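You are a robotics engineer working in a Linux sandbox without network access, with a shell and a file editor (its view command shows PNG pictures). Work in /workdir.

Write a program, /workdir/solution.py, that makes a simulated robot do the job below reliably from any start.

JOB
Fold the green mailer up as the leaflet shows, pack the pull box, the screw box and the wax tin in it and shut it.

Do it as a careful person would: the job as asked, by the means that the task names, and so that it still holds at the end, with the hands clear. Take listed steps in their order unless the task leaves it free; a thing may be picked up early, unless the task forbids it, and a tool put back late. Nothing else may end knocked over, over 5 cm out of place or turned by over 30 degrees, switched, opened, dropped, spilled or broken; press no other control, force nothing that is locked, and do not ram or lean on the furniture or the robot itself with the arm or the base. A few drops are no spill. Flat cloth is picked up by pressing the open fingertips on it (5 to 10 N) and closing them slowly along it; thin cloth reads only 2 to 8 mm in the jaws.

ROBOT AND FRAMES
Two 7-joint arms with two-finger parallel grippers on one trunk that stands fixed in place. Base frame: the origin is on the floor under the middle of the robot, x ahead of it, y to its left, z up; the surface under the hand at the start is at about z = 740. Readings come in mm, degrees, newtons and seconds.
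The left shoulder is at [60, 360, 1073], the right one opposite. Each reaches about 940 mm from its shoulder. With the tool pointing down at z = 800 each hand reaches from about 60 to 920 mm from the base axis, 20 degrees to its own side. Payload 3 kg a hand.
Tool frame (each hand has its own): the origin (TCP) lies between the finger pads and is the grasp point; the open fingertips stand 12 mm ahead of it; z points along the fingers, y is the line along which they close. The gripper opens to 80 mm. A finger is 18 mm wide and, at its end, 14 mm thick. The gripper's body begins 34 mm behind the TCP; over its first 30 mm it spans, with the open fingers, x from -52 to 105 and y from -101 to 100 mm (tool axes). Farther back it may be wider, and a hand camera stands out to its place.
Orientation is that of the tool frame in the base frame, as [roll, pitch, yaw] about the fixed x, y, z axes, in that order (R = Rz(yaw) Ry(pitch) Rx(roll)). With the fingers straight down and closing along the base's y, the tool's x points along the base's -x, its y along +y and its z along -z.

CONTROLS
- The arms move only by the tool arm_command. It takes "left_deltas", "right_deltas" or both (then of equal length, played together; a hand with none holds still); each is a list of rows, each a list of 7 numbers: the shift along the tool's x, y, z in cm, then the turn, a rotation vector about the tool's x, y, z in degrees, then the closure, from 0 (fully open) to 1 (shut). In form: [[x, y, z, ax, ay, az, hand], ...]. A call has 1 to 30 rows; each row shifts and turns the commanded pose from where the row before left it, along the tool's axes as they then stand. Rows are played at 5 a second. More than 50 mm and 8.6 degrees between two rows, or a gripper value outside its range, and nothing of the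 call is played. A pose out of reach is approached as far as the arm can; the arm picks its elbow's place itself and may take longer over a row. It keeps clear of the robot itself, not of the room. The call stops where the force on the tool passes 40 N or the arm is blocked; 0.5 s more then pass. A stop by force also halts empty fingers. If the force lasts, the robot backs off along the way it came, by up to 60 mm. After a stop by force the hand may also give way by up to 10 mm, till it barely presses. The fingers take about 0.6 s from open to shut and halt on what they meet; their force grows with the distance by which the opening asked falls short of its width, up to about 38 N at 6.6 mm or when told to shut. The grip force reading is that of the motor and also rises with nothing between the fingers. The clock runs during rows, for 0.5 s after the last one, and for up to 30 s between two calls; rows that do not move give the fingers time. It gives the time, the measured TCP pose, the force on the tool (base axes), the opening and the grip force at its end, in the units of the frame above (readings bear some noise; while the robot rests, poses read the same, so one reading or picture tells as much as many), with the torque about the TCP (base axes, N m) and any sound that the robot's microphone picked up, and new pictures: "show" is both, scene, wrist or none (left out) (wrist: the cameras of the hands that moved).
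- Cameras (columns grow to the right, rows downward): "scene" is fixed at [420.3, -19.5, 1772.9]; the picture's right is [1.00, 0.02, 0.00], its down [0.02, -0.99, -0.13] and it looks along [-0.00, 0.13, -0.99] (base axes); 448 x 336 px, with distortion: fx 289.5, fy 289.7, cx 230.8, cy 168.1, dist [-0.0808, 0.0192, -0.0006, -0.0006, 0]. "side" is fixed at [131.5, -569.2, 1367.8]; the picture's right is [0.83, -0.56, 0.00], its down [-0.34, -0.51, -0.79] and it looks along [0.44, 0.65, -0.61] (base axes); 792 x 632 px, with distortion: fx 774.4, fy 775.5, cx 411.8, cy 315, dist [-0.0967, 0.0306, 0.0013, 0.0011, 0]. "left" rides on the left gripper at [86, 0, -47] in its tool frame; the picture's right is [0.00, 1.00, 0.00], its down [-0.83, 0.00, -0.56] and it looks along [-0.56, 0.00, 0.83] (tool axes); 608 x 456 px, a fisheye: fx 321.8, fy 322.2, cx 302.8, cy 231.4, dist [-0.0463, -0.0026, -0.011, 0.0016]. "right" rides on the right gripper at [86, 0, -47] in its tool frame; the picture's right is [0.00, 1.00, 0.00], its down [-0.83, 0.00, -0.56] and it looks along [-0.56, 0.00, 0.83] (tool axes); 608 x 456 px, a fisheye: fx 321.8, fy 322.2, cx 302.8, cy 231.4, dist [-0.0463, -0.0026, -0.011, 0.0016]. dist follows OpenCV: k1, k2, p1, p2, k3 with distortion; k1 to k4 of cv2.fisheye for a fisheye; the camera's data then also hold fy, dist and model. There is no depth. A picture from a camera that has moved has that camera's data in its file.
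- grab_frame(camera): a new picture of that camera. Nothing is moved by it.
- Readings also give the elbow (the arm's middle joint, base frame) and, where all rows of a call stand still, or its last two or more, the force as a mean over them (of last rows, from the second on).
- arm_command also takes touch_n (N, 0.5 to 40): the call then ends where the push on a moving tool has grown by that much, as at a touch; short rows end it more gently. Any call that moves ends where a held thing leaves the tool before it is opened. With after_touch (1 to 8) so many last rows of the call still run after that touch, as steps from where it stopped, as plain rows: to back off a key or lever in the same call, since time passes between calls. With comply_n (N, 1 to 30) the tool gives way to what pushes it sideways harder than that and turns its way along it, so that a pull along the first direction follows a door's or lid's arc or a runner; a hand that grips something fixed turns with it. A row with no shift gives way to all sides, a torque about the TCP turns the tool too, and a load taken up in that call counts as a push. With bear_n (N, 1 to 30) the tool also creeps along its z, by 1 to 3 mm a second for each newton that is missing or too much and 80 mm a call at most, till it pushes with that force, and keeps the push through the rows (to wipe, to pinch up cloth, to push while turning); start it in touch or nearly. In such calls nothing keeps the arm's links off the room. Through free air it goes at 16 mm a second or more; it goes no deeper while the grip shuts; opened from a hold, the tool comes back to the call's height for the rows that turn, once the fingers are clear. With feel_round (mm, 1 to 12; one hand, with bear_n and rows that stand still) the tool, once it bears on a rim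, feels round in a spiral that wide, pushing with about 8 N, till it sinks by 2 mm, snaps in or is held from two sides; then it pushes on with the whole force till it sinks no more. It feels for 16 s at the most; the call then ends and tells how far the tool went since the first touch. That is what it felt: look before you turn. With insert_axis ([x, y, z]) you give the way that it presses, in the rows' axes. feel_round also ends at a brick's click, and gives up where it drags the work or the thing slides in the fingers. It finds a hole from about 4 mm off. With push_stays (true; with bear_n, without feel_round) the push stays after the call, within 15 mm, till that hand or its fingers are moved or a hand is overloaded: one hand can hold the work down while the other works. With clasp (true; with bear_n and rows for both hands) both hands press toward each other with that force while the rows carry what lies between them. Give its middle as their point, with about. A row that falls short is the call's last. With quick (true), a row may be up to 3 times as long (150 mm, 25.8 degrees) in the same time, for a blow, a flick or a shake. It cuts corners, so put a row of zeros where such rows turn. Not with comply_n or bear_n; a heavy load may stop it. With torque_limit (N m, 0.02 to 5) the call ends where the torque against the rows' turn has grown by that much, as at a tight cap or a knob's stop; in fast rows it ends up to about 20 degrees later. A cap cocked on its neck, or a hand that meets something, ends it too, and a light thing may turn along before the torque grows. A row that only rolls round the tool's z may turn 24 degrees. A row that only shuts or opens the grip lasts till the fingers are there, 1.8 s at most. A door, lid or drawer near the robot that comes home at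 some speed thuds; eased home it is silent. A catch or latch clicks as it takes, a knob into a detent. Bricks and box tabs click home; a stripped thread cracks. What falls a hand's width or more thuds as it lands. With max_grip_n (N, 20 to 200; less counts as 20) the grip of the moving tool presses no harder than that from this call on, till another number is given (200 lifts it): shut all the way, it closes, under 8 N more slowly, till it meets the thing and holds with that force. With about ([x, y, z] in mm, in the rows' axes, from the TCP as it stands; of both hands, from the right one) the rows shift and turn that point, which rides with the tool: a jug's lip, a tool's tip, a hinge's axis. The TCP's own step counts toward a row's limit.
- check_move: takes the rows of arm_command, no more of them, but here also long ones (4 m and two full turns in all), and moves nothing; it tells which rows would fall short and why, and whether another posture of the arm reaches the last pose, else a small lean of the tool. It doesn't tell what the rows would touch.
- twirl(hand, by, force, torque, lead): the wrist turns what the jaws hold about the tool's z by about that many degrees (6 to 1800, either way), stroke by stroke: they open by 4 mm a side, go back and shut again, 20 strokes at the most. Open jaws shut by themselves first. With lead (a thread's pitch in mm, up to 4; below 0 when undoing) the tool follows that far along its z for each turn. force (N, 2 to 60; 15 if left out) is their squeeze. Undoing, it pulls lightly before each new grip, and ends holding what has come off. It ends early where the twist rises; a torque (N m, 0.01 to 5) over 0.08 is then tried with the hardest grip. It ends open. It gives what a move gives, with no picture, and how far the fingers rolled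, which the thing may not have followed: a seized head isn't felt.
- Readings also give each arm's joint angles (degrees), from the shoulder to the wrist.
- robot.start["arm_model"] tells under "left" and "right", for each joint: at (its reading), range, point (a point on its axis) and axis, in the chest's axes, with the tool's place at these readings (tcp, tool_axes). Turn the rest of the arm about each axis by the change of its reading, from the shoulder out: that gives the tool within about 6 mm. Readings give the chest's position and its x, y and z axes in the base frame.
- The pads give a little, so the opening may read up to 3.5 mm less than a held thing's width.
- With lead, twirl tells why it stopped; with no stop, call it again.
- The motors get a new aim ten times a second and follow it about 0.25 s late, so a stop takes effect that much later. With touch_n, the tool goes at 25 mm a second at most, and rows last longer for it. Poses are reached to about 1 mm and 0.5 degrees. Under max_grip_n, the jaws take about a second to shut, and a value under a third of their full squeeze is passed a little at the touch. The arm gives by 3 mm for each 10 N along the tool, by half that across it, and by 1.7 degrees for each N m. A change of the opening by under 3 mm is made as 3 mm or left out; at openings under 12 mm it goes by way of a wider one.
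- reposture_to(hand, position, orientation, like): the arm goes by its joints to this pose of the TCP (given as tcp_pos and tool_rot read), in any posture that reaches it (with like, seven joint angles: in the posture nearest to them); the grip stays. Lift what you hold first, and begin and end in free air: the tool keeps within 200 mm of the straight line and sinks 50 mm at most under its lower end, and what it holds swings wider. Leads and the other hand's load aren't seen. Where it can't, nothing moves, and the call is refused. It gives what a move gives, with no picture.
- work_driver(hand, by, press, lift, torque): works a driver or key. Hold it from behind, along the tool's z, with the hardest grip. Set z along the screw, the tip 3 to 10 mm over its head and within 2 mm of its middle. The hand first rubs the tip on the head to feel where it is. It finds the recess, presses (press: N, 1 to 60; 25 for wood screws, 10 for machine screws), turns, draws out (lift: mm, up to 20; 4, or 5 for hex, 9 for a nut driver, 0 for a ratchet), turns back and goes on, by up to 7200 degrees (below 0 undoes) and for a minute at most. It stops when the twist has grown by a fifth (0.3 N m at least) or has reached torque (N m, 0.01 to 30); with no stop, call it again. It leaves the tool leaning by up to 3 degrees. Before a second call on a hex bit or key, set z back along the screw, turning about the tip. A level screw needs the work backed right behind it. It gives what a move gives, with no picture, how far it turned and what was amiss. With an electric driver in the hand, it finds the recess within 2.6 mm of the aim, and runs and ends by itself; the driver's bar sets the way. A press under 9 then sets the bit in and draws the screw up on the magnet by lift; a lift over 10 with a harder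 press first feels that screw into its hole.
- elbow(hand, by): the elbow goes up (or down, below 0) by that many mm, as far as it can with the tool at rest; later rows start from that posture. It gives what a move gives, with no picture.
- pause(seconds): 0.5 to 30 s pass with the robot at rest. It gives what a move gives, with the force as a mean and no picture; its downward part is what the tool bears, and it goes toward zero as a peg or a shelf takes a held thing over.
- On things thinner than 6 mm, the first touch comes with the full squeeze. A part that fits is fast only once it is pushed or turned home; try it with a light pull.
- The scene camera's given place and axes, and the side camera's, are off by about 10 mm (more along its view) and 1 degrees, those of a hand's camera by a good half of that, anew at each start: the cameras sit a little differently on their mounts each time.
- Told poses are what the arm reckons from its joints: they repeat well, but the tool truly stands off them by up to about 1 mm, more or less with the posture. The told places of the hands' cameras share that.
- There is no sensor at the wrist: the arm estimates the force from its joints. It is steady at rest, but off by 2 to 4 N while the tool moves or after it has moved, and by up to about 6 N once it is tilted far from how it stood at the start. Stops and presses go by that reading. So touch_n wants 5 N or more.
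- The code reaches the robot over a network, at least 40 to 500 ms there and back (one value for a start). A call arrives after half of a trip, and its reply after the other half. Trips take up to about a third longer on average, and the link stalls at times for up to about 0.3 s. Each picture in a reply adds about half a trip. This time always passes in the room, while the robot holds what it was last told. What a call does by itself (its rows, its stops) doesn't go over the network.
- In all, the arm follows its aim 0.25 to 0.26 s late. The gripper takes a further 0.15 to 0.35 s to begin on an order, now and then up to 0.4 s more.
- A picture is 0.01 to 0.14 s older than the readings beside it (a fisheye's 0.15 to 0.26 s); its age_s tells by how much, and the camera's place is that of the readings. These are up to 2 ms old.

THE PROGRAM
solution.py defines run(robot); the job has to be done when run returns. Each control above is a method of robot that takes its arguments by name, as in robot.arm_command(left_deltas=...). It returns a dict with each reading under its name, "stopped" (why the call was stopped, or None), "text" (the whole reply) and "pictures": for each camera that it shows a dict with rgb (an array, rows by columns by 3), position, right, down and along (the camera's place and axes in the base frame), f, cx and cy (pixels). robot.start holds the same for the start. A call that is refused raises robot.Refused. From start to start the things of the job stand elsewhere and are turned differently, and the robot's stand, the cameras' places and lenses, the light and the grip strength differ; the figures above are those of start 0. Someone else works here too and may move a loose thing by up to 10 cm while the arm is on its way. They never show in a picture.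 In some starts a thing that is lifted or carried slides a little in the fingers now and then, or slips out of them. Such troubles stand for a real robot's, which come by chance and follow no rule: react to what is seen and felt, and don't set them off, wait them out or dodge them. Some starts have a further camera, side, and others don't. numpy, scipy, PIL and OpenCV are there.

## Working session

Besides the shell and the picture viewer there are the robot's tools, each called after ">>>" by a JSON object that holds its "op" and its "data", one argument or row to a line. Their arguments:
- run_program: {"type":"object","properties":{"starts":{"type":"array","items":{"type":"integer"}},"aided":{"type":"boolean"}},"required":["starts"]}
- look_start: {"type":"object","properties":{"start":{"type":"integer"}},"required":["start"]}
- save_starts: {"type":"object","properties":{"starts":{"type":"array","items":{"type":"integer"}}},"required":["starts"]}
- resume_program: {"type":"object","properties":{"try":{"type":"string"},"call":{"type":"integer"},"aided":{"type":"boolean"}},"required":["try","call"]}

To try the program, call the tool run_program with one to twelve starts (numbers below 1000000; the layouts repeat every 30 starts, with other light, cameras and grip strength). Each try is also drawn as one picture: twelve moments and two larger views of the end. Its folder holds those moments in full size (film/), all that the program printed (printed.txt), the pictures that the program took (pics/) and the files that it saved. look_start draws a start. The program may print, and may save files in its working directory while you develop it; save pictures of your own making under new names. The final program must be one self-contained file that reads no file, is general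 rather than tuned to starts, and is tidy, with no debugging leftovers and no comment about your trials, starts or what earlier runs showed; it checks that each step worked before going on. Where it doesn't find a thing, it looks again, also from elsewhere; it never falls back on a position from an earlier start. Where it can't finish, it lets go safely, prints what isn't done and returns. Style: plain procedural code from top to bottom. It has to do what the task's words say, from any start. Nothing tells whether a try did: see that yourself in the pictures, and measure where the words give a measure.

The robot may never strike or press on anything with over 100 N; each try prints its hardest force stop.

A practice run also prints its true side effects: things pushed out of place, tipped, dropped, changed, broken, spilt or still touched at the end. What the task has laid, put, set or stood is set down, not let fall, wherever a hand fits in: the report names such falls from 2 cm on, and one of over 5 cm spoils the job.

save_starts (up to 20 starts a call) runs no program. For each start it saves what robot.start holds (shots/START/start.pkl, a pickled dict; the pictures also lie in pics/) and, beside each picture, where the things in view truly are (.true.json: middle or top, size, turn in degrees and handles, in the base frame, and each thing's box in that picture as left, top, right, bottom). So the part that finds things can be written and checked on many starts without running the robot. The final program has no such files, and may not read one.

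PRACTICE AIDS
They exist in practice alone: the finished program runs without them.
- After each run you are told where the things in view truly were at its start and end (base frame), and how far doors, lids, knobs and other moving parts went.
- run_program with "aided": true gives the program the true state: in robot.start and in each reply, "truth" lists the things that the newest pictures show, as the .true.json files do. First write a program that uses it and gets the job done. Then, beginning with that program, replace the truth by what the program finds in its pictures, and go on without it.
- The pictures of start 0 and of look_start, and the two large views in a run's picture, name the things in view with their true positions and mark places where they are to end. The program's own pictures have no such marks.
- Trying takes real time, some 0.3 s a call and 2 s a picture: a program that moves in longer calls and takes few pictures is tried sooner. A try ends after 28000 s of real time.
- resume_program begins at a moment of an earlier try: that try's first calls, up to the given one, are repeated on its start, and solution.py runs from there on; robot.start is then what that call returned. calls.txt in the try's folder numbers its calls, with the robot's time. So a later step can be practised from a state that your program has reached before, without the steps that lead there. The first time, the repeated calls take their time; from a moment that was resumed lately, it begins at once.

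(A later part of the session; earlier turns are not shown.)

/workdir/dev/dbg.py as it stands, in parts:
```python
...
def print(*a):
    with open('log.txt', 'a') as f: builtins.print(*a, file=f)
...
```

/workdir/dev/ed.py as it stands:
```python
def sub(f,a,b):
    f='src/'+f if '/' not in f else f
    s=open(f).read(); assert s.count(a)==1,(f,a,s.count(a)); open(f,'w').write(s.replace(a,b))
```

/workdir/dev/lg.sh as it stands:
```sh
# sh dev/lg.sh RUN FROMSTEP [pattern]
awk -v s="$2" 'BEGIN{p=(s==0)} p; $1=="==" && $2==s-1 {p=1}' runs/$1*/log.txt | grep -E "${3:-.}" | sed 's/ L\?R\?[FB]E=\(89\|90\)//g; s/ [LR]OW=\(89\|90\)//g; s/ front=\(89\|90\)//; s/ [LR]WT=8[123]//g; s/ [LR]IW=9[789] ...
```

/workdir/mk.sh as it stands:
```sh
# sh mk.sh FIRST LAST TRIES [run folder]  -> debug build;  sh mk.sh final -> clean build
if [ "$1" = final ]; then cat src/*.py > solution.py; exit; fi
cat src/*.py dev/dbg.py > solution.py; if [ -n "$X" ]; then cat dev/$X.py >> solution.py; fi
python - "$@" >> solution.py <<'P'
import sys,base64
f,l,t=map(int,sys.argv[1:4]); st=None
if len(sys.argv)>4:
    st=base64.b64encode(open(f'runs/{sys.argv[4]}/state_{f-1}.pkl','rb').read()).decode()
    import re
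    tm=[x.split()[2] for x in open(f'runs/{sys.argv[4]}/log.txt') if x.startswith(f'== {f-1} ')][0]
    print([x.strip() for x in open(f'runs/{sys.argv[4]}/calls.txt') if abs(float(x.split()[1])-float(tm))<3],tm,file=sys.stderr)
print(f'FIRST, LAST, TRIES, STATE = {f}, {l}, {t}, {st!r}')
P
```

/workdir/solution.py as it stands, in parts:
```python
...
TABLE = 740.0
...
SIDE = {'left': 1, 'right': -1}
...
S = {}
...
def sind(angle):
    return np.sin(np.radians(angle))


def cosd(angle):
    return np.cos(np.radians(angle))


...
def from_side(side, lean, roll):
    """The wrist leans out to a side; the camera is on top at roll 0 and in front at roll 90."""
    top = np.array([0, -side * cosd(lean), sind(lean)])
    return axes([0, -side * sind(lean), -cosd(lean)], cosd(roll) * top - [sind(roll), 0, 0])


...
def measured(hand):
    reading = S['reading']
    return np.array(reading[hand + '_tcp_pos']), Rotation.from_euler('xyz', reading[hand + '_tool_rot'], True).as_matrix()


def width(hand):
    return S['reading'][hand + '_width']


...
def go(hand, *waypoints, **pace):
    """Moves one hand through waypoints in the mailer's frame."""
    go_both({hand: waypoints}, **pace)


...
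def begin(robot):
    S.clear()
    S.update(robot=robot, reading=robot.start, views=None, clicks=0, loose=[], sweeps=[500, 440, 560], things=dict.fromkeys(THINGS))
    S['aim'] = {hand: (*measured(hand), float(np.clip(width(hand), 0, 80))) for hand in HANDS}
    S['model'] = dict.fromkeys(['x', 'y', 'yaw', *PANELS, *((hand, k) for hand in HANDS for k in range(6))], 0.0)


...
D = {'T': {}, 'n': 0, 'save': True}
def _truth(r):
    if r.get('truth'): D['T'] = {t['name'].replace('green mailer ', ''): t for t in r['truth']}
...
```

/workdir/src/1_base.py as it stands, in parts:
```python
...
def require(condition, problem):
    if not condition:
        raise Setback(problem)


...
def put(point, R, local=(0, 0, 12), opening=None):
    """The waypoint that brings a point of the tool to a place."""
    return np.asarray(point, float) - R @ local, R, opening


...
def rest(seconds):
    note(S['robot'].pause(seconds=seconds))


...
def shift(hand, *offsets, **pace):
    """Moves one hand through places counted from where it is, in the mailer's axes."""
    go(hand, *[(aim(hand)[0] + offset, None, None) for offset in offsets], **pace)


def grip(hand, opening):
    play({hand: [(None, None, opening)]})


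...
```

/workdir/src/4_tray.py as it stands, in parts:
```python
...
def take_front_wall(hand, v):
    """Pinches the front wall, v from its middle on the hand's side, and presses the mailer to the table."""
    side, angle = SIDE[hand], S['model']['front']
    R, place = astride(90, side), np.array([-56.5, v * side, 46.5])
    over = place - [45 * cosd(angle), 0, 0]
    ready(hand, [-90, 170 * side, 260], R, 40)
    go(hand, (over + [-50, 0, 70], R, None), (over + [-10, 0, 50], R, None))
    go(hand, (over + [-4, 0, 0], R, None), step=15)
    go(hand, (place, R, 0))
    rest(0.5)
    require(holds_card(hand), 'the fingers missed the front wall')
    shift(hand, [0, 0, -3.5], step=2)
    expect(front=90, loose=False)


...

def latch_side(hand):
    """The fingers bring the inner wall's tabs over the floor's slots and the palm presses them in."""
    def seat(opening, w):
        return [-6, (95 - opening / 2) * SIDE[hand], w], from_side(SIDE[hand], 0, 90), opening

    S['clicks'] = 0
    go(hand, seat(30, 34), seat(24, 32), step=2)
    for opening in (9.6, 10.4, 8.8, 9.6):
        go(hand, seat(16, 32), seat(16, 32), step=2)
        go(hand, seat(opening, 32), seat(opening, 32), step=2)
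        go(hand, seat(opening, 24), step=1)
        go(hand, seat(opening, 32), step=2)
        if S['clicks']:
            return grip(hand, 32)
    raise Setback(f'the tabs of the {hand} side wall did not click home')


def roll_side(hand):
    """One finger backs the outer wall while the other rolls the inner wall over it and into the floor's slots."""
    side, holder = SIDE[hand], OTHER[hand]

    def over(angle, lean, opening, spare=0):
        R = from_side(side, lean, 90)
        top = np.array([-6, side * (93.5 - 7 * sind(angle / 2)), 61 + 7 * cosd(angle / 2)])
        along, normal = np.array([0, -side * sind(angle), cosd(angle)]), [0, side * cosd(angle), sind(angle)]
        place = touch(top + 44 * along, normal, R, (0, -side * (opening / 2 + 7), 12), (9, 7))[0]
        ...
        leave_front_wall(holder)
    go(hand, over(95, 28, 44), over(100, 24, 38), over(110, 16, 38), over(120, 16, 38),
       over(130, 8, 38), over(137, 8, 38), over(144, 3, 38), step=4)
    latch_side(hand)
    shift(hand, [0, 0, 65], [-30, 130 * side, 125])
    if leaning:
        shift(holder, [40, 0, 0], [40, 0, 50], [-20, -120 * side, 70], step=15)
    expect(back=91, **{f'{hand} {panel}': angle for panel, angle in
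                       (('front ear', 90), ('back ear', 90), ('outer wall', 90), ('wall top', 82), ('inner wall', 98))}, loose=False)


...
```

```bash
cd /workdir; for r in 044_start0 044_start14 046_start0 045_start0; do echo "== $r"; grep -hE "LIW=(6|7|8|9|1)[0-9]|TEXT" runs/${r}/log.txt | tail -14 | sed 's/ front=90//; s/LFE=90 LBE=90//' | cut -c1-190; done; python - <<'P'
import json,glob
t=json.load(open(glob.glob('/workdir/shots/0/pics/*side.true.json')[0]))
for x in (t if isinstance(t,list) else t['things']):
    if 'left' in x['name'] and 'wall' in x['name'] or x['name']=='green mailer': print(x)
P
```

```text
== 044_start0
  fit v32 q=0.04 (500.1,-64.6,2.6) lid=-5 flap=2 | (380,-142,797,16,t79) front=88 LFE=86 LWT=53 LIW=62 RFE=85 RBE=83 ROW=52 RWT=50 RIW=60
  fit v32 q=0.05 (487.9,-132.3,16.5) lid=-0 flap=-26 | (380,-142,797,16,t79) front=88 LFE=86 LWT=53 LIW=62 RFE=85 RBE=83 ROW=52 RWT=50 RIW=60
  fit v34 q=0.02 (459.4,-51.7,5.9) lid=-4 flap=2 | (380,-142,797,16,t79) front=88 LFE=86 LWT=53 LIW=62 RFE=85 RBE=83 ROW=52 RWT=50 RIW=60
  fit v34 q=0.03 (465.9,-140.4,3.9) lid=-10 flap=7 | (380,-142,797,16,t79) front=88 LFE=86 LWT=53 LIW=62 RFE=85 RBE=83 ROW=52 RWT=50 RIW=60
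  fit v36 q=0.05 (488.9,-49.3,5.5) lid=4 flap=2 | (380,-142,797,16,t79) front=88 back=80 LFE=86 LWT=53 LIW=62 RFE=85 RBE=83 ROW=52 RWT=50 RIW=60
  fit v36 q=0.04 (435.9,-150.5,20.0) lid=-3 flap=20 | (380,-142,797,16,t79) front=88 back=80 LFE=86 LWT=53 LIW=62 RFE=85 RBE=83 ROW=52 RWT=50 RIW=60
  fit v38 q=0.00 (498.7,-62.4,0.9) lid=9 flap=0 | (380,-142,797,16,t79) front=88 LFE=86 LWT=53 LIW=62 RFE=85 RBE=83 ROW=52 RWT=50 RIW=60
  fit v38 q=0.05 (490.0,-130.5,15.3) lid=0 flap=-25 | (380,-142,797,16,t79) front=88 LFE=86 LWT=53 LIW=62 RFE=85 RBE=83 ROW=52 RWT=50 RIW=60
  fit v40 q=0.02 (459.2,-60.1,7.8) lid=-6 flap=2 | (380,-142,797,16,t79) front=88 LFE=86 LWT=53 LIW=62 RFE=85 RBE=83 ROW=52 RWT=50 RIW=60
  fit v40 q=0.03 (466.2,-140.8,3.9) lid=-9 flap=6 | (380,-142,797,16,t79) front=88 LFE=86 LWT=53 LIW=62 RFE=85 RBE=83 ROW=52 RWT=50 RIW=60
  fit v42 q=0.04 (488.8,-49.2,5.6) lid=3 flap=2 | (380,-142,797,16,t79) front=88 back=80 LFE=86 LWT=53 LIW=62 RFE=85 RBE=83 ROW=52 RWT=50 RIW=60
  fit v42 q=0.05 (433.7,-149.9,18.6) lid=-7 flap=2 | (380,-142,797,16,t79) front=88 back=80 LFE=86 LWT=53 LIW=62 RFE=85 RBE=83 ROW=52 RWT=50 RIW=60
  fit v44 q=0.00 (498.6,-62.5,1.0) lid=8 flap=1 | (380,-142,797,16,t79) front=88 LFE=86 LWT=53 LIW=62 RFE=85 RBE=83 ROW=52 RWT=50 RIW=60
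  fit v44 q=0.05 (486.9,-131.2,15.2) lid=-2 flap=-23 | (380,-142,797,16,t79) front=88 LFE=86 LWT=53 LIW=62 RFE=85 RBE=83 ROW=52 RWT=50 RIW=60
== 044_start14
  661 raise_side:919 l(-57.4,62.6,45.5) w2.9 F5 r(7.3,-207.3,200.0) w36.0 F3 (467,13,742,0,t0) back=70 LFE=87 LBE=78 LOW=48 LWT=53 LIW=60 RFE=86
  664 raise_side:919 l(-57.5,62.7,45.5) w2.9 F8 r(-10.8,-219.8,200.5) w36.0 F5 (467,13,742,0,t0) back=70 LFE=87 LBE=78 LOW=48 LWT=53 LIW=60 RFE=86
  665 raise_side:919 l(-57.5,62.7,45.4) w2.9 F9 r(-10.8,-219.8,200.6) w0.0 F6 (467,13,742,0,t0) back=70 LFE=87 LBE=78 LOW=48 LWT=53 LIW=60 RFE=86
  667 raise_side:920 l(-37.8,62.7,79.9) w2.9 F2 r(-31.5,-234.6,16.6) w0.0 F4 (470,13,760,0,t19) front=89 back=70 LFE=87 LBE=78 LOW=48 LWT=53 LIW=60 RFE=86
  671 raise_side:921 l(-57.8,62.5,45.8) w2.9 F6 r(-32.2,-196.6,63.2) w0.0 F5 (467,14,741,0,t0) LFE=87 LBE=78 LOW=48 LWT=53 LIW=60 RFE=86 RBE=64 ROW=27 RWT=9 RIW=8
  675 raise_side:923 l(-57.7,62.4,45.8) w2.9 F7 r(-5.8,-132.1,115.8) w0.0 F5 (467,13,742,0,t0) LFE=87 LBE=78 LOW=48 LWT=53 LIW=60 RFE=88 RBE=83 ROW=74 RWT=6 RIW=6
  677 roll_side:954 l(-57.8,62.6,45.8) w2.9 F8 r(-6.0,-153.2,100.1) w49.7 F3 (467,13,741,0,t0) LFE=87 LBE=78 LOW=48 LWT=53 LIW=60 RFE=89 RBE=84 ROW=76 RWT=5 RIW=4
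  681 roll_side:955 l(-57.8,62.7,45.7) w2.9 F7 r(-5.4,-87.1,78.7) w50.1 F6 (467,14,741,0,t0) LFE=87 LBE=78 LOW=48 LWT=53 LIW=60 RFE=90 RBE=96 ROW=90 RWT=46 RIW=12
  683 roll_side:956 l(-57.7,62.7,45.7) w2.9 F9 r(-5.1,-81.6,66.7) w49.8 F9 (467,14,741,0,t0) LFE=87 LBE=78 LOW=48 LWT=53 LIW=60 RFE=90 RBE=101 ROW=90 RWT=62 RIW=18
  684 leave_front_wall:870 l(-58.1,63.1,46.6) w2.9 F2 r(-5.3,-81.3,66.7) w50.1 F9 (466,14,742,0,t0) LFE=87 LBE=78 LOW=48 LWT=53 LIW=60 RFE=90 RBE=101 ROW=90 RWT=62 RIW=19
  685 leave_front_wall:871 l(-57.9,62.7,47.9) w39.8 F2 r(-5.1,-81.2,66.6) w50.1 F8 (467,14,741,0,t0) LFE=87 LBE=78 LOW=48 LWT=53 LIW=60 RFE=90 RBE=101 ROW=90 RWT=62 RIW=19
  689 leave_front_wall:872 r(-5.6,-80.9,66.1) w50.1 F5 (467,15,741,0,t0) back=70 LFE=87 LIW=60 RFE=90 RBE=101 ROW=90 RWT=62 RIW=19
  TEXT 704.5 stopped in row 7 (right hand): the held thing left the tool; the commanded pose is now the measured one
  TEXT 705.3 heard: thud, thud
== 046_start0
  TEXT 566.3 stopped in row 1 (left hand): the held thing left the tool; the commanded pose is now the measured one
  566 roll_side:968 l(-6.1,83.4,29.3) w23.4 F4 r(17.7,-50.1,212.2) w59.7 F3 (455,-3,741,1,t0) back=91 lid=2  LOW=89 LWT=94 LIW=68
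  568 roll_side:968 l(-5.9,83.0,27.5) w24.4 F7 r(17.7,-50.2,212.2) w59.7 F3 (455,-3,741,1,t0) back=91 lid=2  LOW=89 LWT=94 LIW=68
  570 roll_side:968 l(-5.3,86.0,28.4) w18.6 F8 r(17.7,-50.2,212.2) w59.6 F2 (456,-3,741,1,t0) back=91 lid=2  LOW=89 LWT=80 LIW=88
  571 roll_side:968 l(-5.3,88.6,29.3) w13.4 F12 r(17.6,-50.2,212.3) w59.7 F2 (457,-3,741,2,t0) back=91 lid=3  LOW=90 LWT=71 LIW=104
  573 roll_side:968 l(-5.3,88.9,29.4) w12.7 F10 r(17.6,-50.2,212.2) w59.7 F2 (457,-3,741,2,t0) back=91 lid=3  LOW=90 LWT=70 LIW=104
  574 roll_side:968 l(-4.3,84.3,29.3) w23.6 F20 r(17.5,-50.2,212.3) w59.7 F2 (457,-7,741,1,t0) back=91 lid=2  LOW=90 LWT=71 LIW=105
  575 roll_side:968 l(-4.6,85.8,29.3) w15.7 F16 r(17.6,-50.2,212.3) w59.7 F2 (457,-6,743,1,t1) back=91 lid=2  LOW=90 LWT=71 LIW=105
  577 roll_side:968 l(-4.5,86.4,29.5) w13.0 F15 r(17.6,-50.3,212.2) w59.7 F2 (457,-6,743,1,t1) back=91 lid=2  LOW=90 LWT=70 LIW=106
  578 roll_side:968 l(-4.5,86.7,29.5) w12.2 F15 r(17.6,-50.2,212.3) w59.7 F2 (456,-5,743,1,t1) back=91 lid=2  LOW=90 LWT=70 LIW=106
  579 roll_side:968 l(-4.6,85.4,29.3) w24.2 F18 r(17.5,-50.1,212.3) w59.6 F2 (456,-5,741,1,t0) back=91 lid=2  LOW=90 LWT=70 LIW=106
  580 roll_side:968 l(-4.6,85.7,29.3) w16.2 F17 r(17.5,-50.3,212.3) w59.7 F3 (456,-5,741,1,t0) back=91 lid=2  LOW=90 LWT=71 LIW=105
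  582 roll_side:968 l(-4.6,86.8,29.4) w12.8 F20 r(17.6,-50.2,212.3) w59.7 F2 (456,-5,743,1,t1) back=91 lid=2  LOW=90 LWT=70 LIW=106
  583 roll_side:968 l(-4.4,87.1,29.3) w12.1 F18 r(17.5,-50.3,212.3) w59.7 F2 (456,-5,744,1,t1) back=91 lid=2  LOW=90 LWT=70 LIW=106
== 045_start0
  488 run:1283 l(-5.5,80.6,33.5) w22.2 F14 r(17.7,-49.8,211.7) w60.3 F2 (480,-3,741,6,t0) back=90 lid=2  LOW=89 LWT=95 LIW=67
  489 run:1283 l(-5.2,80.5,31.8) w22.6 F17 r(17.6,-49.8,211.7) w60.3 F2 (480,-3,741,6,t0) back=90 lid=2  LOW=89 LWT=95 LIW=67
  491 run:1283 l(-5.1,83.3,31.0) w18.0 F16 r(17.7,-49.8,211.7) w60.3 F2 (481,-2,741,6,t0) back=91 lid=2  LOW=89 LWT=80 LIW=88
  TEXT 492.3 stopped in row 2 (left hand): the held thing left the tool; the commanded pose is now the measured one
  492 run:1283 l(-5.2,87.3,29.0) w12.1 F2 r(17.9,-49.7,211.6) w60.3 F3 (480,-1,741,6,t0) back=91 lid=2  LOW=90 LWT=79 LIW=100
  TEXT 493.2 heard: click, click
  493 run:1283 l(-5.3,87.5,28.1) w12.1 F5 r(17.8,-49.8,211.6) w60.3 F3 (480,-1,742,6,t0) back=91 lid=2  LOW=90 LWT=81 LIW=98
  495 run:1283 l(-5.3,89.0,28.1) w9.5 F7 r(17.8,-49.8,211.6) w60.3 F3 (480,-1,742,6,t0) back=91 lid=2  LOW=90 LWT=82 LIW=98
  496 run:1284 l(-5.3,89.0,28.1) w9.5 F7 r(17.8,-49.8,211.7) w60.3 F3 (480,-1,742,6,t0) back=91 lid=2  LOW=90 LWT=82 LIW=98
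  498 run:1285 l(-5.2,89.0,28.0) w9.5 F12 r(17.7,-49.8,211.7) w60.3 F3 (480,-1,742,6,t0) back=91 lid=2  LOW=90 LWT=82 LIW=98
  499 run:1286 l(-5.2,89.1,28.0) w9.5 F12 r(17.7,-49.8,211.7) w60.3 F3 (480,-1,742,6,t0) back=91 lid=2  LOW=90 LWT=82 LIW=98
  500 run:1287 l(-5.2,89.1,28.0) w9.1 F12 r(17.7,-49.8,211.7) w60.3 F2 (480,-1,742,6,t0) back=91 lid=2  LOW=90 LWT=82 LIW=98
  502 run:1288 l(-5.0,89.4,28.1) w14.1 F2 r(17.9,-49.7,211.6) w60.3 F2 (480,0,741,6,t0) back=91 lid=2  LOW=90 LWT=82 LIW=97
  504 run:1289 l(-5.0,89.4,28.1) w14.1 F2 r(17.9,-49.7,211.6) w60.3 F2 (480,0,741,6,t0) back=91 lid=2  LOW=90 LWT=82 LIW=97
{'name': 'green mailer', 'centre': [371.0, 56.0, 741.0], 'size': [186.0, 113.0, 3.0], 'yaw': -104.0, 'tilt': 0, 'foot_top_z': [740.0, 743.0], 'box': [222, 326, 353, 455]}
{'name': 'green mailer left inner wall', 'centre': [416.0, 239.0, 741.0], 'handles': [[421.0, 260.0, 741.0]], 'moves': 'turns', 'axis': [0.97, -0.24, 0.0], 'pivot': [409.0, 211.0, 741.0], 'now': 0.0, 'shut_open': [90.0, 0.0], 'box': [212, 275, 297, 315]}
{'name': 'green mailer left wall top', 'centre': [408.0, 208.0, 741.0], 'moves': 'turns', 'axis': [0.97, -0.24, 0.0], 'pivot': [407.0, 204.0, 741.0], 'now': 0.0, 'shut_open': [90.0, 0.0], 'box': [216, 298, 298, 318]}
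{'name': 'green mailer left outer wall', 'centre': [400.0, 176.0, 741.0], 'moves': 'turns', 'axis': [0.97, -0.24, 0.0], 'pivot': [393.0, 147.0, 741.0], 'now': -0.0, 'shut_open': [90.0, 0.0], 'box': [214, 300, 311, 346]}
```

```bash
cd /workdir; cat > dev/x1.py <<'P'

def fine(tag, pic=False):
    T = D['T']; a, b, c = (T[f'left {n}']['now'] for n in ('outer wall', 'wall top', 'inner wall'))
    print('     ', tag, a, b, c, 'tab v %.2f w %.2f' % (93.5 + 59.5 * cosd(a) + 7 * cosd(a + b) + 59 * cosd(a + b + c), 61 + 7 * sind(a + b) + 59.3 * sind(a + b + c)), S['reading']['left_force'], 'W', width('left'), S['reading']['left_grip_force'], 'hw %.1f' % (measured('left')[0][2] - TABLE), 'clicks', S['clicks'])
def seat(opening, w, hand='left', lean=0):
    return [-6, (95 - max(opening, 9.2) / 2) * SIDE[hand], w], from_side(SIDE[hand], lean, 90), opening
def run(robot):
    begin(robot); _truth(robot.start); m = D['T']['green mailer']
    S['model'].update({456: dict(x=456.2, y=-2.6, yaw=1.0), 475: dict(x=474.5, y=0, yaw=3.4), 480: dict(x=481, y=1.3, yaw=6.2)}[min((456, 475, 480), key=lambda x: abs(x - m['centre'][0]))])
    trial('left')
P
cat > dev/x3.py <<'P'
def trial(hand):
    go(hand, seat(30, 34), seat(24, 32), step=2); fine('24')
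    go(hand, seat(16, 32), seat(16, 32), step=2); fine(16)
    go(hand, seat(9.6, 32), seat(9.6, 32), step=2); fine(9.6)
    go(hand, seat(0, 32), seat(0, 32), step=2); fine(0)
    for w in (27, 24, 21, 19):
        go(hand, seat(0, w), step=1); fine((0, w))
    go(hand, seat(0, 26), step=1, max_grip_n=20); fine('20N')
    for w in (23, 20):
        go(hand, seat(0, w), step=1); fine((0, w))
    for lean in (4, -4, 8, -8):
        go(hand, seat(0, 22, lean=lean), step=1, turn=2); fine(('lean', lean))
P
cat > dev/xx.sh <<'P'
# sh dev/xx.sh FILE : experiment build
X=x1 sh mk.sh 5 5 1; cat dev/$1.py >> solution.py
P
sh dev/xx.sh x3
```

```text
(no output)
```

>>> {"op": "resume_program", "data": {
  "try": "044_start14",
  "call": 241,
  "aided": true
}}

```text
start 14: the program ran to its end; ended at 568 s after 15 calls; force stops 0; side effects: mailer flap is still touched; mailer left side is still touched; mailer left inner is still touched; mailer left roll is still touched; picture: runs/052_start14/film.png
truly, at the start (base frame, mm): green mailer middle [614.0, -21.0, 741.0], turned -53.0 degrees; pull box middle [714.0, 364.0, 753.0], turned -85.0 degrees; green mailer inside top [617.0, -19.0, 743.0], turned -53.0 degrees; screw box middle [625.0, -254.0, 748.0], turned -103.0 degrees; wax tin middle [741.0, -304.0, 749.0], turned -94.0 degrees; green mailer right front ear middle [615.0, -164.0, 741.0], turned to -0.0 degrees (shut 90.0, open 0.0); green mailer right inner wall middle [727.0, -171.0, 741.0], turned to 0.0 degrees (shut 90.0, open 0.0); green mailer right wall top middle [708.0, -146.0, 741.0], turned to 0.0 degrees (shut 90.0, open 0.0); green mailer right outer wall middle [688.0, -119.0, 741.0], turned to -0.0 degrees (shut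 90.0, open 0.0); green mailer left inner wall middle [500.0, 129.0, 741.0], turned to 0.0 degrees (shut 90.0, open 0.0); green mailer left wall top middle [520.0, 103.0, 741.0], turned to 0.0 degrees (shut 90.0, open 0.0); green mailer left back ear middle [612.0, 121.0, 741.0], turned to 0.0 degrees (shut 90.0, open 0.0); green mailer left outer wall middle [540.0, 77.0, 741.0], turned to -0.0 degrees (shut 90.0, open 0.0); green mailer front wall middle [545.0, -73.0, 741.0], turned to 0.0 degrees (shut 90.0, open 0.0); green mailer left lid wing middle [688.0, 165.0, 741.0], turned to 0.0 degrees (shut 90.0, open 0.0); green mailer right back ear middle [751.0, -62.0, 741.0], turned to 0.0 degrees (shut 90.0, open 0.0)
truly, at the end (base frame, mm): green mailer middle [475.0, -1.0, 741.0], turned -87.0 degrees; pull box middle [679.0, 440.0, 753.0], turned -1.0 degrees; green mailer inside top [479.0, -1.0, 743.0], turned -87.0 degrees; screw box middle [562.0, -440.0, 748.0], turned -90.0 degrees; wax tin middle [681.0, -440.0, 749.0], turned -94.0 degrees; green mailer left outer wall middle [470.0, 92.0, 771.0], turned to 90.4 degrees (shut 90.0, open 0.0); green mailer left inner wall middle [470.0, 85.0, 771.0], turned to 90.3 degrees (shut 90.0, open 0.0); green mailer left front ear middle [438.0, 86.0, 770.0], turned to 90.0 degrees (shut 90.0, open 0.0); green mailer left wall top middle [470.0, 88.0, 800.0], turned to 90.2 degrees (shut 90.0, open 0.0); green mailer left back ear middle [501.0, 90.0, 769.0], turned to 89.9 degrees (shut 90.0, open 0.0); green mailer tuck flap middle [522.0, 1.0, 936.0], turned to 1.5 degrees (shut 90.0, open 0.0); green mailer front wall middle [418.0, -5.0, 771.0], turned to 88.1 degrees (shut 90.0, open 0.0); green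 mailer left lid wing middle [521.0, 105.0, 856.0], turned to 0.2 degrees (shut 90.0, open 0.0); green mailer back wall middle [531.0, 2.0, 771.0], turned to 90.9 degrees (shut 90.0, open 0.0); green mailer lid middle [527.0, 2.0, 855.0], turned to 2.5 degrees (shut 90.0, open 0.0); green mailer right lid wing middle [533.0, -102.0, 856.0], turned to 0.1 degrees (shut 90.0, open 0.0)
truly, parts that move: green mailer right front ear turns from 90 (shut) to 0 (open) degrees: -0 at the start, -0 to -0 on the way, -0 at the end; green mailer right inner wall turns from 90 (shut) to 0 (open) degrees: 0 at the start, 0 to 0 on the way, 0 at the end; green mailer right wall top turns from 90 (shut) to 0 (open) degrees: 0 at the start, 0 to 0 on the way, 0 at the end; green mailer right outer wall turns from 90 (shut) to 0 (open) degrees: -0 at the start, -0 to -0 on the way, -0 at the end; green mailer left inner wall turns from 90 (shut) to 0 (open) degrees: 0 at the start, 0 to 110.1 on the way, 90.3 at the end; green mailer left wall top turns from 90 (shut) to 0 (open) degrees: 0 at the start, 0 to 98 on the way, 90.2 at the end; green mailer left back ear turns from 90 (shut) to 0 (open) degrees: 0 at the start, 0 to 89.9 on the way, 89.9 at the end; green mailer left outer wall turns from 90 (shut) to 0 (open) degrees: -0 at the start, -0 to 90.4 on the way, 90.4 at the end
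```

```bash
cd /workdir; grep -hE "tab v|TEXT|Could" runs/052*/log.txt | cut -c1-170
```

```text
      24 89.1 98.0 62.2 tab v 66.63 w 4.66 [1.0, -2.1, 3.9] W 23.9 2.2 hw 33.1 clicks 0
      16 89.1 86.8 77.9 tab v 70.99 w 4.56 [1.2, -2.0, 8.3] W 20.2 14.1 hw 33.1 clicks 0
      9.6 89.8 73.6 97.5 tab v 77.67 w 4.45 [1.8, -3.3, 8.3] W 15.2 16.2 hw 33.8 clicks 0
      0 90.0 70.0 110.1 tab v 87.03 w 4.09 [1.5, -2.2, 6.1] W 9.1 27.2 hw 33.4 clicks 0
      (0, 27) 90.0 70.1 110.0 tab v 87.02 w 4.08 [-4.5, 0.9, 21.4] W 9.1 27.4 hw 33.4 clicks 0
      (0, 24) 89.8 75.9 104.3 tab v 86.92 w 3.43 [-4.7, 0.0, 26.8] W 9.2 26.8 hw 32.6 clicks 0
  TEXT 555.8 heard: click, click
      (0, 21) 90.0 81.0 99.4 tab v 87.00 w 2.80 [-4.4, 2.1, 31.5] W 9.4 26.5 hw 30.9 clicks 2
      (0, 19) 90.0 81.2 99.2 tab v 86.99 w 2.77 [-1.8, 3.2, 32.8] W 9.2 27.3 hw 30.0 clicks 2
      20N 89.6 84.1 96.4 tab v 87.06 w 2.47 [3.5, 0.3, 12.1] W 9.4 16.6 hw 28.3 clicks 2
      (0, 23) 89.6 84.1 96.4 tab v 87.06 w 2.47 [1.7, 2.2, 19.7] W 9.4 16.4 hw 28.3 clicks 2
      (0, 20) 89.7 84.1 96.3 tab v 86.96 w 2.46 [-1.8, 3.6, 27.9] W 9.4 17.0 hw 28.3 clicks 2
      ('lean', 4) 89.6 84.2 96.2 tab v 86.96 w 2.46 [-0.6, 3.0, 17.8] W 9.4 16.6 hw 28.2 clicks 2
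      ('lean', -4) 90.4 86.7 93.7 tab v 86.92 w 2.06 [0.3, 1.8, 16.9] W 9.5 16.8 hw 27.9 clicks 2
      ('lean', 8) 89.6 86.9 93.6 tab v 87.03 w 2.13 [0.8, 5.5, 19.3] W 9.4 16.6 hw 27.9 clicks 2
      ('lean', -8) 90.4 90.2 90.3 tab v 87.01 w 1.63 [0.3, -1.7, 17.7] W 10.7 16.9 hw 27.4 clicks 2
```

```bash
cd /workdir; cat > dev/x3.py <<'P'
def trial(hand):
    go(hand, seat(30, 34), seat(24, 32), step=2); fine('24')
    go(hand, seat(0, 32), seat(0, 32), seat(0, 32), step=2); fine(0)
    go(hand, seat(0, 32, lean=6), step=2, turn=3); fine('l6')
    go(hand, seat(0, 26, lean=6), step=2, turn=3); fine('down')
    for lean in (-8, 6, -8, 6, -8, 0):
        go(hand, seat(0, 26, lean=lean), step=2, turn=3); fine(('lean', lean))
    go(hand, seat(0, 31)); fine('up')
    grip(hand, 32); fine('open')
    shift(hand, [0, 0, 65]); rest(20); fine('free')
P
sh dev/xx.sh x3
```

```text
(no output)
```

>>> {"op": "resume_program", "data": {
  "try": "044_start14",
  "call": 241,
  "aided": true
}}

```text
start 14: the program ran to its end; ended at 585 s after 14 calls; force stops 0; side effects: none; picture: runs/053_start14/film.png
truly, at the start (base frame, mm): green mailer middle [614.0, -21.0, 741.0], turned -53.0 degrees; pull box middle [714.0, 364.0, 753.0], turned -85.0 degrees; green mailer inside top [617.0, -19.0, 743.0], turned -53.0 degrees; screw box middle [625.0, -254.0, 748.0], turned -103.0 degrees; wax tin middle [741.0, -304.0, 749.0], turned -94.0 degrees; green mailer right front ear middle [615.0, -164.0, 741.0], turned to -0.0 degrees (shut 90.0, open 0.0); green mailer right inner wall middle [727.0, -171.0, 741.0], turned to 0.0 degrees (shut 90.0, open 0.0); green mailer right wall top middle [708.0, -146.0, 741.0], turned to 0.0 degrees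 (shut 90.0, open 0.0); green mailer right outer wall middle [688.0, -119.0, 741.0], turned to -0.0 degrees (shut 90.0, open 0.0); green mailer left inner wall middle [500.0, 129.0, 741.0], turned to 0.0 degrees (shut 90.0, open 0.0); green mailer left wall top middle [520.0, 103.0, 741.0], turned to 0.0 degrees (shut 90.0, open 0.0); green mailer left back ear middle [612.0, 121.0, 741.0], turned to 0.0 degrees (shut 90.0, open 0.0); green mailer left outer wall middle [540.0, 77.0, 741.0], turned to -0.0 degrees (shut 90.0, open 0.0); green mailer front wall middle [545.0, -73.0, 741.0], turned to 0.0 degrees (shut 90.0, open 0.0); green mailer left lid wing middle [688.0, 165.0, 741.0], turned to 0.0 degrees (shut 90.0, open 0.0); green mailer right back ear middle [751.0, -62.0, 741.0], turned to 0.0 degrees (shut 90.0, open 0.0)
truly, at the end (base frame, mm): green mailer middle [474.0, 0.0, 741.0], turned -87.0 degrees; pull box middle [679.0, 440.0, 753.0], turned -1.0 degrees; green mailer inside top [478.0, 0.0, 743.0], turned -87.0 degrees; screw box middle [562.0, -440.0, 748.0], turned -90.0 degrees; wax tin middle [681.0, -440.0, 749.0], turned -94.0 degrees; green mailer left wall top middle [468.0, 90.0, 801.0], turned to 81.1 degrees (shut 90.0, open 0.0); green mailer tuck flap middle [522.0, 3.0, 936.0], turned to 1.5 degrees (shut 90.0, open 0.0); green mailer left lid wing middle [520.0, 107.0, 856.0], turned to 0.2 degrees (shut 90.0, open 0.0); green mailer left inner wall middle [468.0, 86.0, 773.0], turned to 98.1 degrees (shut 90.0, open 0.0); green mailer left outer wall middle [468.0, 93.0, 771.0], turned to 89.6 degrees (shut 90.0, open 0.0); green mailer left front ear middle [437.0, 88.0, 770.0], turned to 89.5 degrees (shut 90.0, open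 0.0); green mailer left back ear middle [499.0, 92.0, 769.0], turned to 89.5 degrees (shut 90.0, open 0.0); green mailer lid middle [526.0, 3.0, 855.0], turned to 1.4 degrees (shut 90.0, open 0.0); green mailer right lid wing middle [532.0, -100.0, 856.0], turned to 0.1 degrees (shut 90.0, open 0.0); green mailer front wall middle [417.0, -3.0, 771.0], turned to 89.8 degrees (shut 90.0, open 0.0); green mailer back wall middle [529.0, 3.0, 771.0], turned to 91.3 degrees (shut 90.0, open 0.0)
truly, parts that move: green mailer right front ear turns from 90 (shut) to 0 (open) degrees: -0 at the start, -0 to -0 on the way, -0 at the end; green mailer right inner wall turns from 90 (shut) to 0 (open) degrees: 0 at the start, 0 to 0 on the way, 0 at the end; green mailer right wall top turns from 90 (shut) to 0 (open) degrees: 0 at the start, 0 to 0 on the way, 0 at the end; green mailer right outer wall turns from 90 (shut) to 0 (open) degrees: -0 at the start, -0 to -0 on the way, -0 at the end; green mailer left inner wall turns from 90 (shut) to 0 (open) degrees: 0 at the start, 0 to 109.8 on the way, 98.1 at the end; green mailer left wall top turns from 90 (shut) to 0 (open) degrees: 0 at the start, 0 to 98.1 on the way, 81.1 at the end; green mailer left back ear turns from 90 (shut) to 0 (open) degrees: 0 at the start, 0 to 89.9 on the way, 89.5 at the end; green mailer left outer wall turns from 90 (shut) to 0 (open) degrees: -0 at the start, -0 to 90.4 on the way, 89.6 at the end
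```

```bash
cd /workdir; grep -hE "tab v|TEXT|Could" runs/053*/log.txt | cut -c1-170
```

```text
      24 89.1 98.1 62.1 tab v 66.63 w 4.65 [0.8, -1.5, 3.4] W 24.2 1.1 hw 32.1 clicks 0
      0 90.0 70.3 109.8 tab v 87.01 w 4.06 [-0.1, -1.0, 7.9] W 9.1 26.5 hw 32.9 clicks 0
      l6 90.0 70.4 109.7 tab v 87.01 w 4.05 [2.0, 0.7, 9.5] W 9.0 27.0 hw 33.0 clicks 0
      down 90.0 70.8 109.3 tab v 86.99 w 4.00 [-3.5, 3.8, 22.3] W 9.1 27.0 hw 32.9 clicks 0
  TEXT 554.5 heard: click, click
      ('lean', -8) 90.4 79.9 100.5 tab v 87.01 w 2.89 [-0.6, -0.1, 19.7] W 10.7 27.2 hw 32.3 clicks 2
      ('lean', 6) 89.7 79.9 100.4 tab v 86.93 w 2.96 [-0.4, 1.6, 18.9] W 9.4 26.9 hw 31.7 clicks 2
      ('lean', -8) 90.4 80.6 99.7 tab v 86.89 w 2.80 [-0.7, -0.6, 17.7] W 10.5 26.8 hw 31.0 clicks 2
      ('lean', 6) 89.7 80.7 99.7 tab v 87.01 w 2.87 [-1.1, 1.8, 15.5] W 9.4 26.9 hw 30.5 clicks 2
      ('lean', -8) 90.4 81.3 99.1 tab v 86.98 w 2.72 [-0.6, 1.3, 14.9] W 10.7 26.5 hw 29.7 clicks 2
      ('lean', 0) 89.7 81.3 99.1 tab v 87.00 w 2.80 [1.7, -1.7, 10.4] W 9.2 26.7 hw 29.4 clicks 2
      up 89.7 81.3 99.1 tab v 87.00 w 2.80 [-0.4, -0.8, 2.3] W 9.2 27.1 hw 30.1 clicks 2
      open 89.6 81.1 98.1 tab v 85.77 w 2.84 [-0.2, -0.8, 2.4] W 32.2 0.1 hw 30.1 clicks 2
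      free 89.6 81.1 98.1 tab v 85.77 w 2.84 [0.9, 0.1, 2.1] W 32.2 0.0 hw 95.1 clicks 2
```

```bash
cd /workdir; cat > dev/x3.py <<'P'
def trial(hand):
    go(hand, seat(30, 34), seat(24, 32), step=2); fine('24')
    go(hand, seat(0, 32), seat(0, 32), seat(0, 32), step=2); fine(0)
    go(hand, seat(0, 32, lean=6), seat(0, 26, lean=6), seat(0, 26, lean=-8), seat(0, 26, lean=6), seat(0, 26, lean=-8), seat(0, 31), step=2, turn=3); fine('rock')
    grip(hand, 32); fine('open')
    def palm(w, lean=-10): return put([-6, 87, w], from_side(1, lean, 90), (0, 0, -35.4), 32)
    go(hand, palm(66), step=2, turn=3); fine('over')
    for w in (62, 60, 58, 56):
        go(hand, palm(w), step=1); fine(('palm', w))
    rest(10); fine('dwell')
    go(hand, palm(66), step=2); fine('off')
    shift(hand, [0, 0, 65]); rest(20); fine('free')
P
sh dev/xx.sh x3
```

```text
(no output)
```

>>> {"op": "resume_program", "data": {
  "try": "044_start14",
  "call": 241,
  "aided": true
}}

```text
start 14: the program ran to its end; ended at 597 s after 13 calls; force stops 0; side effects: none; picture: runs/054_start14/film.png
truly, at the start (base frame, mm): green mailer middle [614.0, -21.0, 741.0], turned -53.0 degrees; pull box middle [714.0, 364.0, 753.0], turned -85.0 degrees; green mailer inside top [617.0, -19.0, 743.0], turned -53.0 degrees; screw box middle [625.0, -254.0, 748.0], turned -103.0 degrees; wax tin middle [741.0, -304.0, 749.0], turned -94.0 degrees; green mailer right front ear middle [615.0, -164.0, 741.0], turned to -0.0 degrees (shut 90.0, open 0.0); green mailer right inner wall middle [727.0, -171.0, 741.0], turned to 0.0 degrees (shut 90.0, open 0.0); green mailer right wall top middle [708.0, -146.0, 741.0], turned to 0.0 degrees (shut 90.0, open 0.0);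 green mailer right outer wall middle [688.0, -119.0, 741.0], turned to -0.0 degrees (shut 90.0, open 0.0); green mailer left inner wall middle [500.0, 129.0, 741.0], turned to 0.0 degrees (shut 90.0, open 0.0); green mailer left wall top middle [520.0, 103.0, 741.0], turned to 0.0 degrees (shut 90.0, open 0.0); green mailer left back ear middle [612.0, 121.0, 741.0], turned to 0.0 degrees (shut 90.0, open 0.0); green mailer left outer wall middle [540.0, 77.0, 741.0], turned to -0.0 degrees (shut 90.0, open 0.0); green mailer front wall middle [545.0, -73.0, 741.0], turned to 0.0 degrees (shut 90.0, open 0.0); green mailer left lid wing middle [688.0, 165.0, 741.0], turned to 0.0 degrees (shut 90.0, open 0.0); green mailer right back ear middle [751.0, -62.0, 741.0], turned to 0.0 degrees (shut 90.0, open 0.0)
truly, at the end (base frame, mm): green mailer middle [474.0, 0.0, 741.0], turned -87.0 degrees; pull box middle [679.0, 440.0, 753.0], turned -1.0 degrees; green mailer inside top [478.0, 0.0, 743.0], turned -87.0 degrees; screw box middle [562.0, -440.0, 748.0], turned -90.0 degrees; wax tin middle [681.0, -440.0, 749.0], turned -94.0 degrees; green mailer left wall top middle [468.0, 90.0, 800.0], turned to 93.0 degrees (shut 90.0, open 0.0); green mailer tuck flap middle [522.0, 3.0, 936.0], turned to 1.5 degrees (shut 90.0, open 0.0); green mailer left lid wing middle [520.0, 107.0, 856.0], turned to 0.2 degrees (shut 90.0, open 0.0); green mailer left outer wall middle [468.0, 94.0, 771.0], turned to 89.5 degrees (shut 90.0, open 0.0); green mailer left inner wall middle [468.0, 86.0, 771.0], turned to 86.3 degrees (shut 90.0, open 0.0); green mailer left front ear middle [437.0, 88.0, 770.0], turned to 89.5 degrees (shut 90.0, open 0.0); green mailer left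 back ear middle [499.0, 92.0, 769.0], turned to 89.5 degrees (shut 90.0, open 0.0); green mailer lid middle [526.0, 3.0, 855.0], turned to 1.4 degrees (shut 90.0, open 0.0); green mailer right lid wing middle [532.0, -100.0, 856.0], turned to 0.1 degrees (shut 90.0, open 0.0); green mailer front wall middle [417.0, -3.0, 771.0], turned to 89.8 degrees (shut 90.0, open 0.0); green mailer back wall middle [529.0, 3.0, 771.0], turned to 91.2 degrees (shut 90.0, open 0.0)
truly, parts that move: green mailer right front ear turns from 90 (shut) to 0 (open) degrees: -0 at the start, -0 to -0 on the way, -0 at the end; green mailer right inner wall turns from 90 (shut) to 0 (open) degrees: 0 at the start, 0 to 0 on the way, 0 at the end; green mailer right wall top turns from 90 (shut) to 0 (open) degrees: 0 at the start, 0 to 0 on the way, 0 at the end; green mailer right outer wall turns from 90 (shut) to 0 (open) degrees: -0 at the start, -0 to -0 on the way, -0 at the end; green mailer left inner wall turns from 90 (shut) to 0 (open) degrees: 0 at the start, 0 to 109.8 on the way, 86.3 at the end; green mailer left wall top turns from 90 (shut) to 0 (open) degrees: 0 at the start, 0 to 98.1 on the way, 93 at the end; green mailer left back ear turns from 90 (shut) to 0 (open) degrees: 0 at the start, 0 to 90 on the way, 89.5 at the end; green mailer left outer wall turns from 90 (shut) to 0 (open) degrees: -0 at the start, -0 to 90.4 on the way, 89.5 at the end
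```

```bash
cd /workdir; grep -hE "tab v|TEXT|Could" runs/054*/log.txt | cut -c1-170
```

```text
      24 89.1 98.1 62.1 tab v 66.63 w 4.65 [0.8, -1.5, 3.4] W 24.2 1.1 hw 32.1 clicks 0
      0 90.0 70.3 109.8 tab v 87.01 w 4.06 [-0.1, -1.0, 7.9] W 9.1 26.5 hw 32.9 clicks 0
  TEXT 555.9 heard: click, click
      rock 89.7 80.5 99.9 tab v 87.02 w 2.89 [2.6, -0.6, 5.9] W 9.2 27.0 hw 31.0 clicks 2
      open 89.6 80.5 98.7 tab v 85.78 w 2.92 [1.7, 0.7, 3.5] W 32.2 0.1 hw 29.9 clicks 2
      over 89.6 80.5 98.7 tab v 85.78 w 2.92 [1.8, -0.6, 2.8] W 32.2 0.1 hw 30.9 clicks 2
      ('palm', 62) 90.4 80.5 98.7 tab v 85.76 w 2.81 [-1.0, 1.5, 11.1] W 32.2 0.0 hw 29.2 clicks 2
      ('palm', 60) 90.4 80.7 98.6 tab v 85.86 w 2.78 [-1.2, 1.4, 13.9] W 32.2 0.0 hw 29.2 clicks 2
      ('palm', 58) 90.4 90.0 90.4 tab v 86.91 w 1.66 [-2.9, 2.8, 18.2] W 32.2 0.1 hw 27.8 clicks 2
      ('palm', 56) 90.4 94.1 86.3 tab v 86.93 w 1.16 [-4.3, 4.3, 23.7] W 32.2 0.1 hw 27.1 clicks 2
      dwell 90.4 94.2 86.2 tab v 86.93 w 1.14 [-0.9, 2.7, 22.5] W 32.2 0.0 hw 27.1 clicks 2
      off 89.5 93.0 86.3 tab v 85.79 w 1.41 [0.8, 2.0, 3.4] W 32.2 0.1 hw 30.4 clicks 2
      free 89.5 93.0 86.3 tab v 85.79 w 1.41 [2.0, 1.0, 1.5] W 32.2 0.0 hw 95.2 clicks 2
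```

```bash
cd /workdir; cat > /tmp/e.py <<'P'
import sys; sys.path.insert(0,'dev')
from ed import sub
s=open('src/4_tray.py').read()
a=s.index('def latch_side'); b=s.index('def roll_side')
s=s[:a]+'''def latch_side(hand):
    """A pinch brings the inner wall's tabs over the floor's slots, rocking starts them and the palm presses them home."""
    side = SIDE[hand]

    def seat(opening, w, lean=0):
        return [-6, (95 - max(opening, 9) / 2) * side, w], from_side(side, lean, 90), opening

    def palm(w):
        return put([-6, 87 * side, w], from_side(side, -7, 90), (0, 0, -35.4), 32)

    S['clicks'] = 0
    go(hand, seat(30, 34), step=2)
    for w in (26, 24, 23, 22):
        go(hand, seat(24, 32), *[seat(0, 32)] * 3, step=2)
        go(hand, seat(0, 32, 6), *[seat(0, w, lean) for lean in (6, -8, 6, -8)], seat(0, 31), step=2, turn=3)
        if S['clicks']:
            break
    require(S['clicks'], f'the tabs of the {hand} side wall did not click home')
    grip(hand, 32)
    go(hand, palm(66), palm(55), palm(55), palm(66), seat(32, 34), step=1.5, turn=3)


'''+s[b:]
s=s.replace("('wall top', 82), ('inner wall', 98)","('wall top', 90), ('inner wall', 90)")
open('src/4_tray.py','w').write(s)
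P
python /tmp/e.py; sh mk.sh 5 13 1 044_start14; sed -i 's/s\/ \[LR\]WT=8\[123\]\/\/g; s\/ \[LR\]IW=9\[789\]\/\/g/s\/ [LR]WT=\\(89\\|9[01]\\)\/\/g; s\/ [LR]IW=\\(8[89]\\|90\\)\/\/g/' dev/lg.sh; cat dev/lg.sh
```

```text
# sh dev/lg.sh RUN FROMSTEP [pattern]
awk -v s="$2" 'BEGIN{p=(s==0)} p; $1=="==" && $2==s-1 {p=1}' runs/$1*/log.txt | grep -E "${3:-.}" | sed 's/ L\?R\?[FB]E=\(89\|90\)//g; s/ [LR]OW=\(89\|90\)//g; s/ front=\(89\|90\)//; s/ [LR]WT=\(89\|9[01]\)//g; s/ [LR]IW=\(8[89]\|90\)//g' | cut -c1-210['199 417.9 s reposture_to', '200 419.1 s arm_command', '201 420.2 s pause', '202 420.2 s grab_frame', '203 420.3 s grab_frame', '204 422.0 s reposture_to'] 420.2
```

>>> {"op": "resume_program", "data": {
  "try": "044_start14",
  "call": 203,
  "aided": true
}}

```text
start 14: the program ran to its end; ended at 963 s after 210 calls; force stops 0; side effects: none; picture: runs/055_start14/film.png
truly, at the start (base frame, mm): green mailer middle [614.0, -21.0, 741.0], turned -53.0 degrees; pull box middle [714.0, 364.0, 753.0], turned -85.0 degrees; green mailer inside top [617.0, -19.0, 743.0], turned -53.0 degrees; screw box middle [625.0, -254.0, 748.0], turned -103.0 degrees; wax tin middle [741.0, -304.0, 749.0], turned -94.0 degrees; green mailer right front ear middle [615.0, -164.0, 741.0], turned to -0.0 degrees (shut 90.0, open 0.0); green mailer right inner wall middle [727.0, -171.0, 741.0], turned to 0.0 degrees (shut 90.0, open 0.0); green mailer right wall top middle [708.0, -146.0, 741.0], turned to 0.0 degrees (shut 90.0, open 0.0); green mailer right outer wall middle [688.0, -119.0, 741.0], turned to -0.0 degrees (shut 90.0, open 0.0); green mailer left inner wall middle [500.0, 129.0, 741.0], turned to 0.0 degrees (shut 90.0, open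 0.0); green mailer left wall top middle [520.0, 103.0, 741.0], turned to 0.0 degrees (shut 90.0, open 0.0); green mailer left back ear middle [612.0, 121.0, 741.0], turned to 0.0 degrees (shut 90.0, open 0.0); green mailer left outer wall middle [540.0, 77.0, 741.0], turned to -0.0 degrees (shut 90.0, open 0.0); green mailer front wall middle [545.0, -73.0, 741.0], turned to 0.0 degrees (shut 90.0, open 0.0); green mailer left lid wing middle [688.0, 165.0, 741.0], turned to 0.0 degrees (shut 90.0, open 0.0); green mailer right back ear middle [751.0, -62.0, 741.0], turned to 0.0 degrees (shut 90.0, open 0.0)
truly, at the end (base frame, mm): green mailer middle [478.0, -2.0, 741.0], turned -87.0 degrees; pull box middle [507.0, -1.0, 756.0], turned -87.0 degrees; green mailer inside top [482.0, -1.0, 743.0], turned -87.0 degrees; screw box middle [562.0, -440.0, 748.0], turned -90.0 degrees; wax tin middle [681.0, -440.0, 749.0], turned -94.0 degrees; green mailer right lid wing middle [577.0, -79.0, 847.0], turned to 88.2 degrees (shut 90.0, open 0.0); green mailer left lid wing middle [568.0, 86.0, 847.0], turned to 87.9 degrees (shut 90.0, open 0.0); green mailer right wall top middle [483.0, -92.0, 800.0], turned to 92.6 degrees (shut 90.0, open 0.0); green mailer left wall top middle [473.0, 88.0, 800.0], turned to 91.3 degrees (shut 90.0, open 0.0); green mailer right outer wall middle [484.0, -95.0, 771.0], turned to 89.5 degrees (shut 90.0, open 0.0); green mailer left outer wall middle [473.0, 92.0, 771.0], turned to 89.5 degrees (shut 90.0, open 0.0); green mailer right inner wall middle [483.0, -88.0, 771.0], turned to 86.7 degrees (shut 90.0, open 0.0); green mailer left inner wall middle [474.0, 85.0, 771.0], turned to 88.0 degrees (shut 90.0, open 0.0);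 green mailer right front ear middle [452.0, -93.0, 770.0], turned to 89.5 degrees (shut 90.0, open 0.0); green mailer right back ear middle [515.0, -90.0, 770.0], turned to 89.5 degrees (shut 90.0, open 0.0); green mailer left front ear middle [442.0, 87.0, 770.0], turned to 89.5 degrees (shut 90.0, open 0.0)
truly, parts that move: green mailer right front ear turns from 90 (shut) to 0 (open) degrees: -0 at the start, -43.5 to 146.7 on the way, 89.5 at the end; green mailer right inner wall turns from 90 (shut) to 0 (open) degrees: 0 at the start, -1.1 to 109.6 on the way, 86.7 at the end; green mailer right wall top turns from 90 (shut) to 0 (open) degrees: 0 at the start, -1.2 to 98.1 on the way, 92.6 at the end; green mailer right outer wall turns from 90 (shut) to 0 (open) degrees: -0 at the start, -1.8 to 90.4 on the way, 89.5 at the end; green mailer left inner wall turns from 90 (shut) to 0 (open) degrees: 0 at the start, -0.8 to 109 on the way, 88 at the end; green mailer left wall top turns from 90 (shut) to 0 (open) degrees: 0 at the start, -0.7 to 98.1 on the way, 91.3 at the end; green mailer left back ear turns from 90 (shut) to 0 (open) degrees: 0 at the start, 0 to 135.2 on the way, 89.5 at the end; green mailer left outer wall turns from 90 (shut) to 0 (open) degrees: -0 at the start, -1.9 to 90.5 on the way, 89.5 at the end
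Could not pack the pull box: the pull box does not lie at the back wall
```

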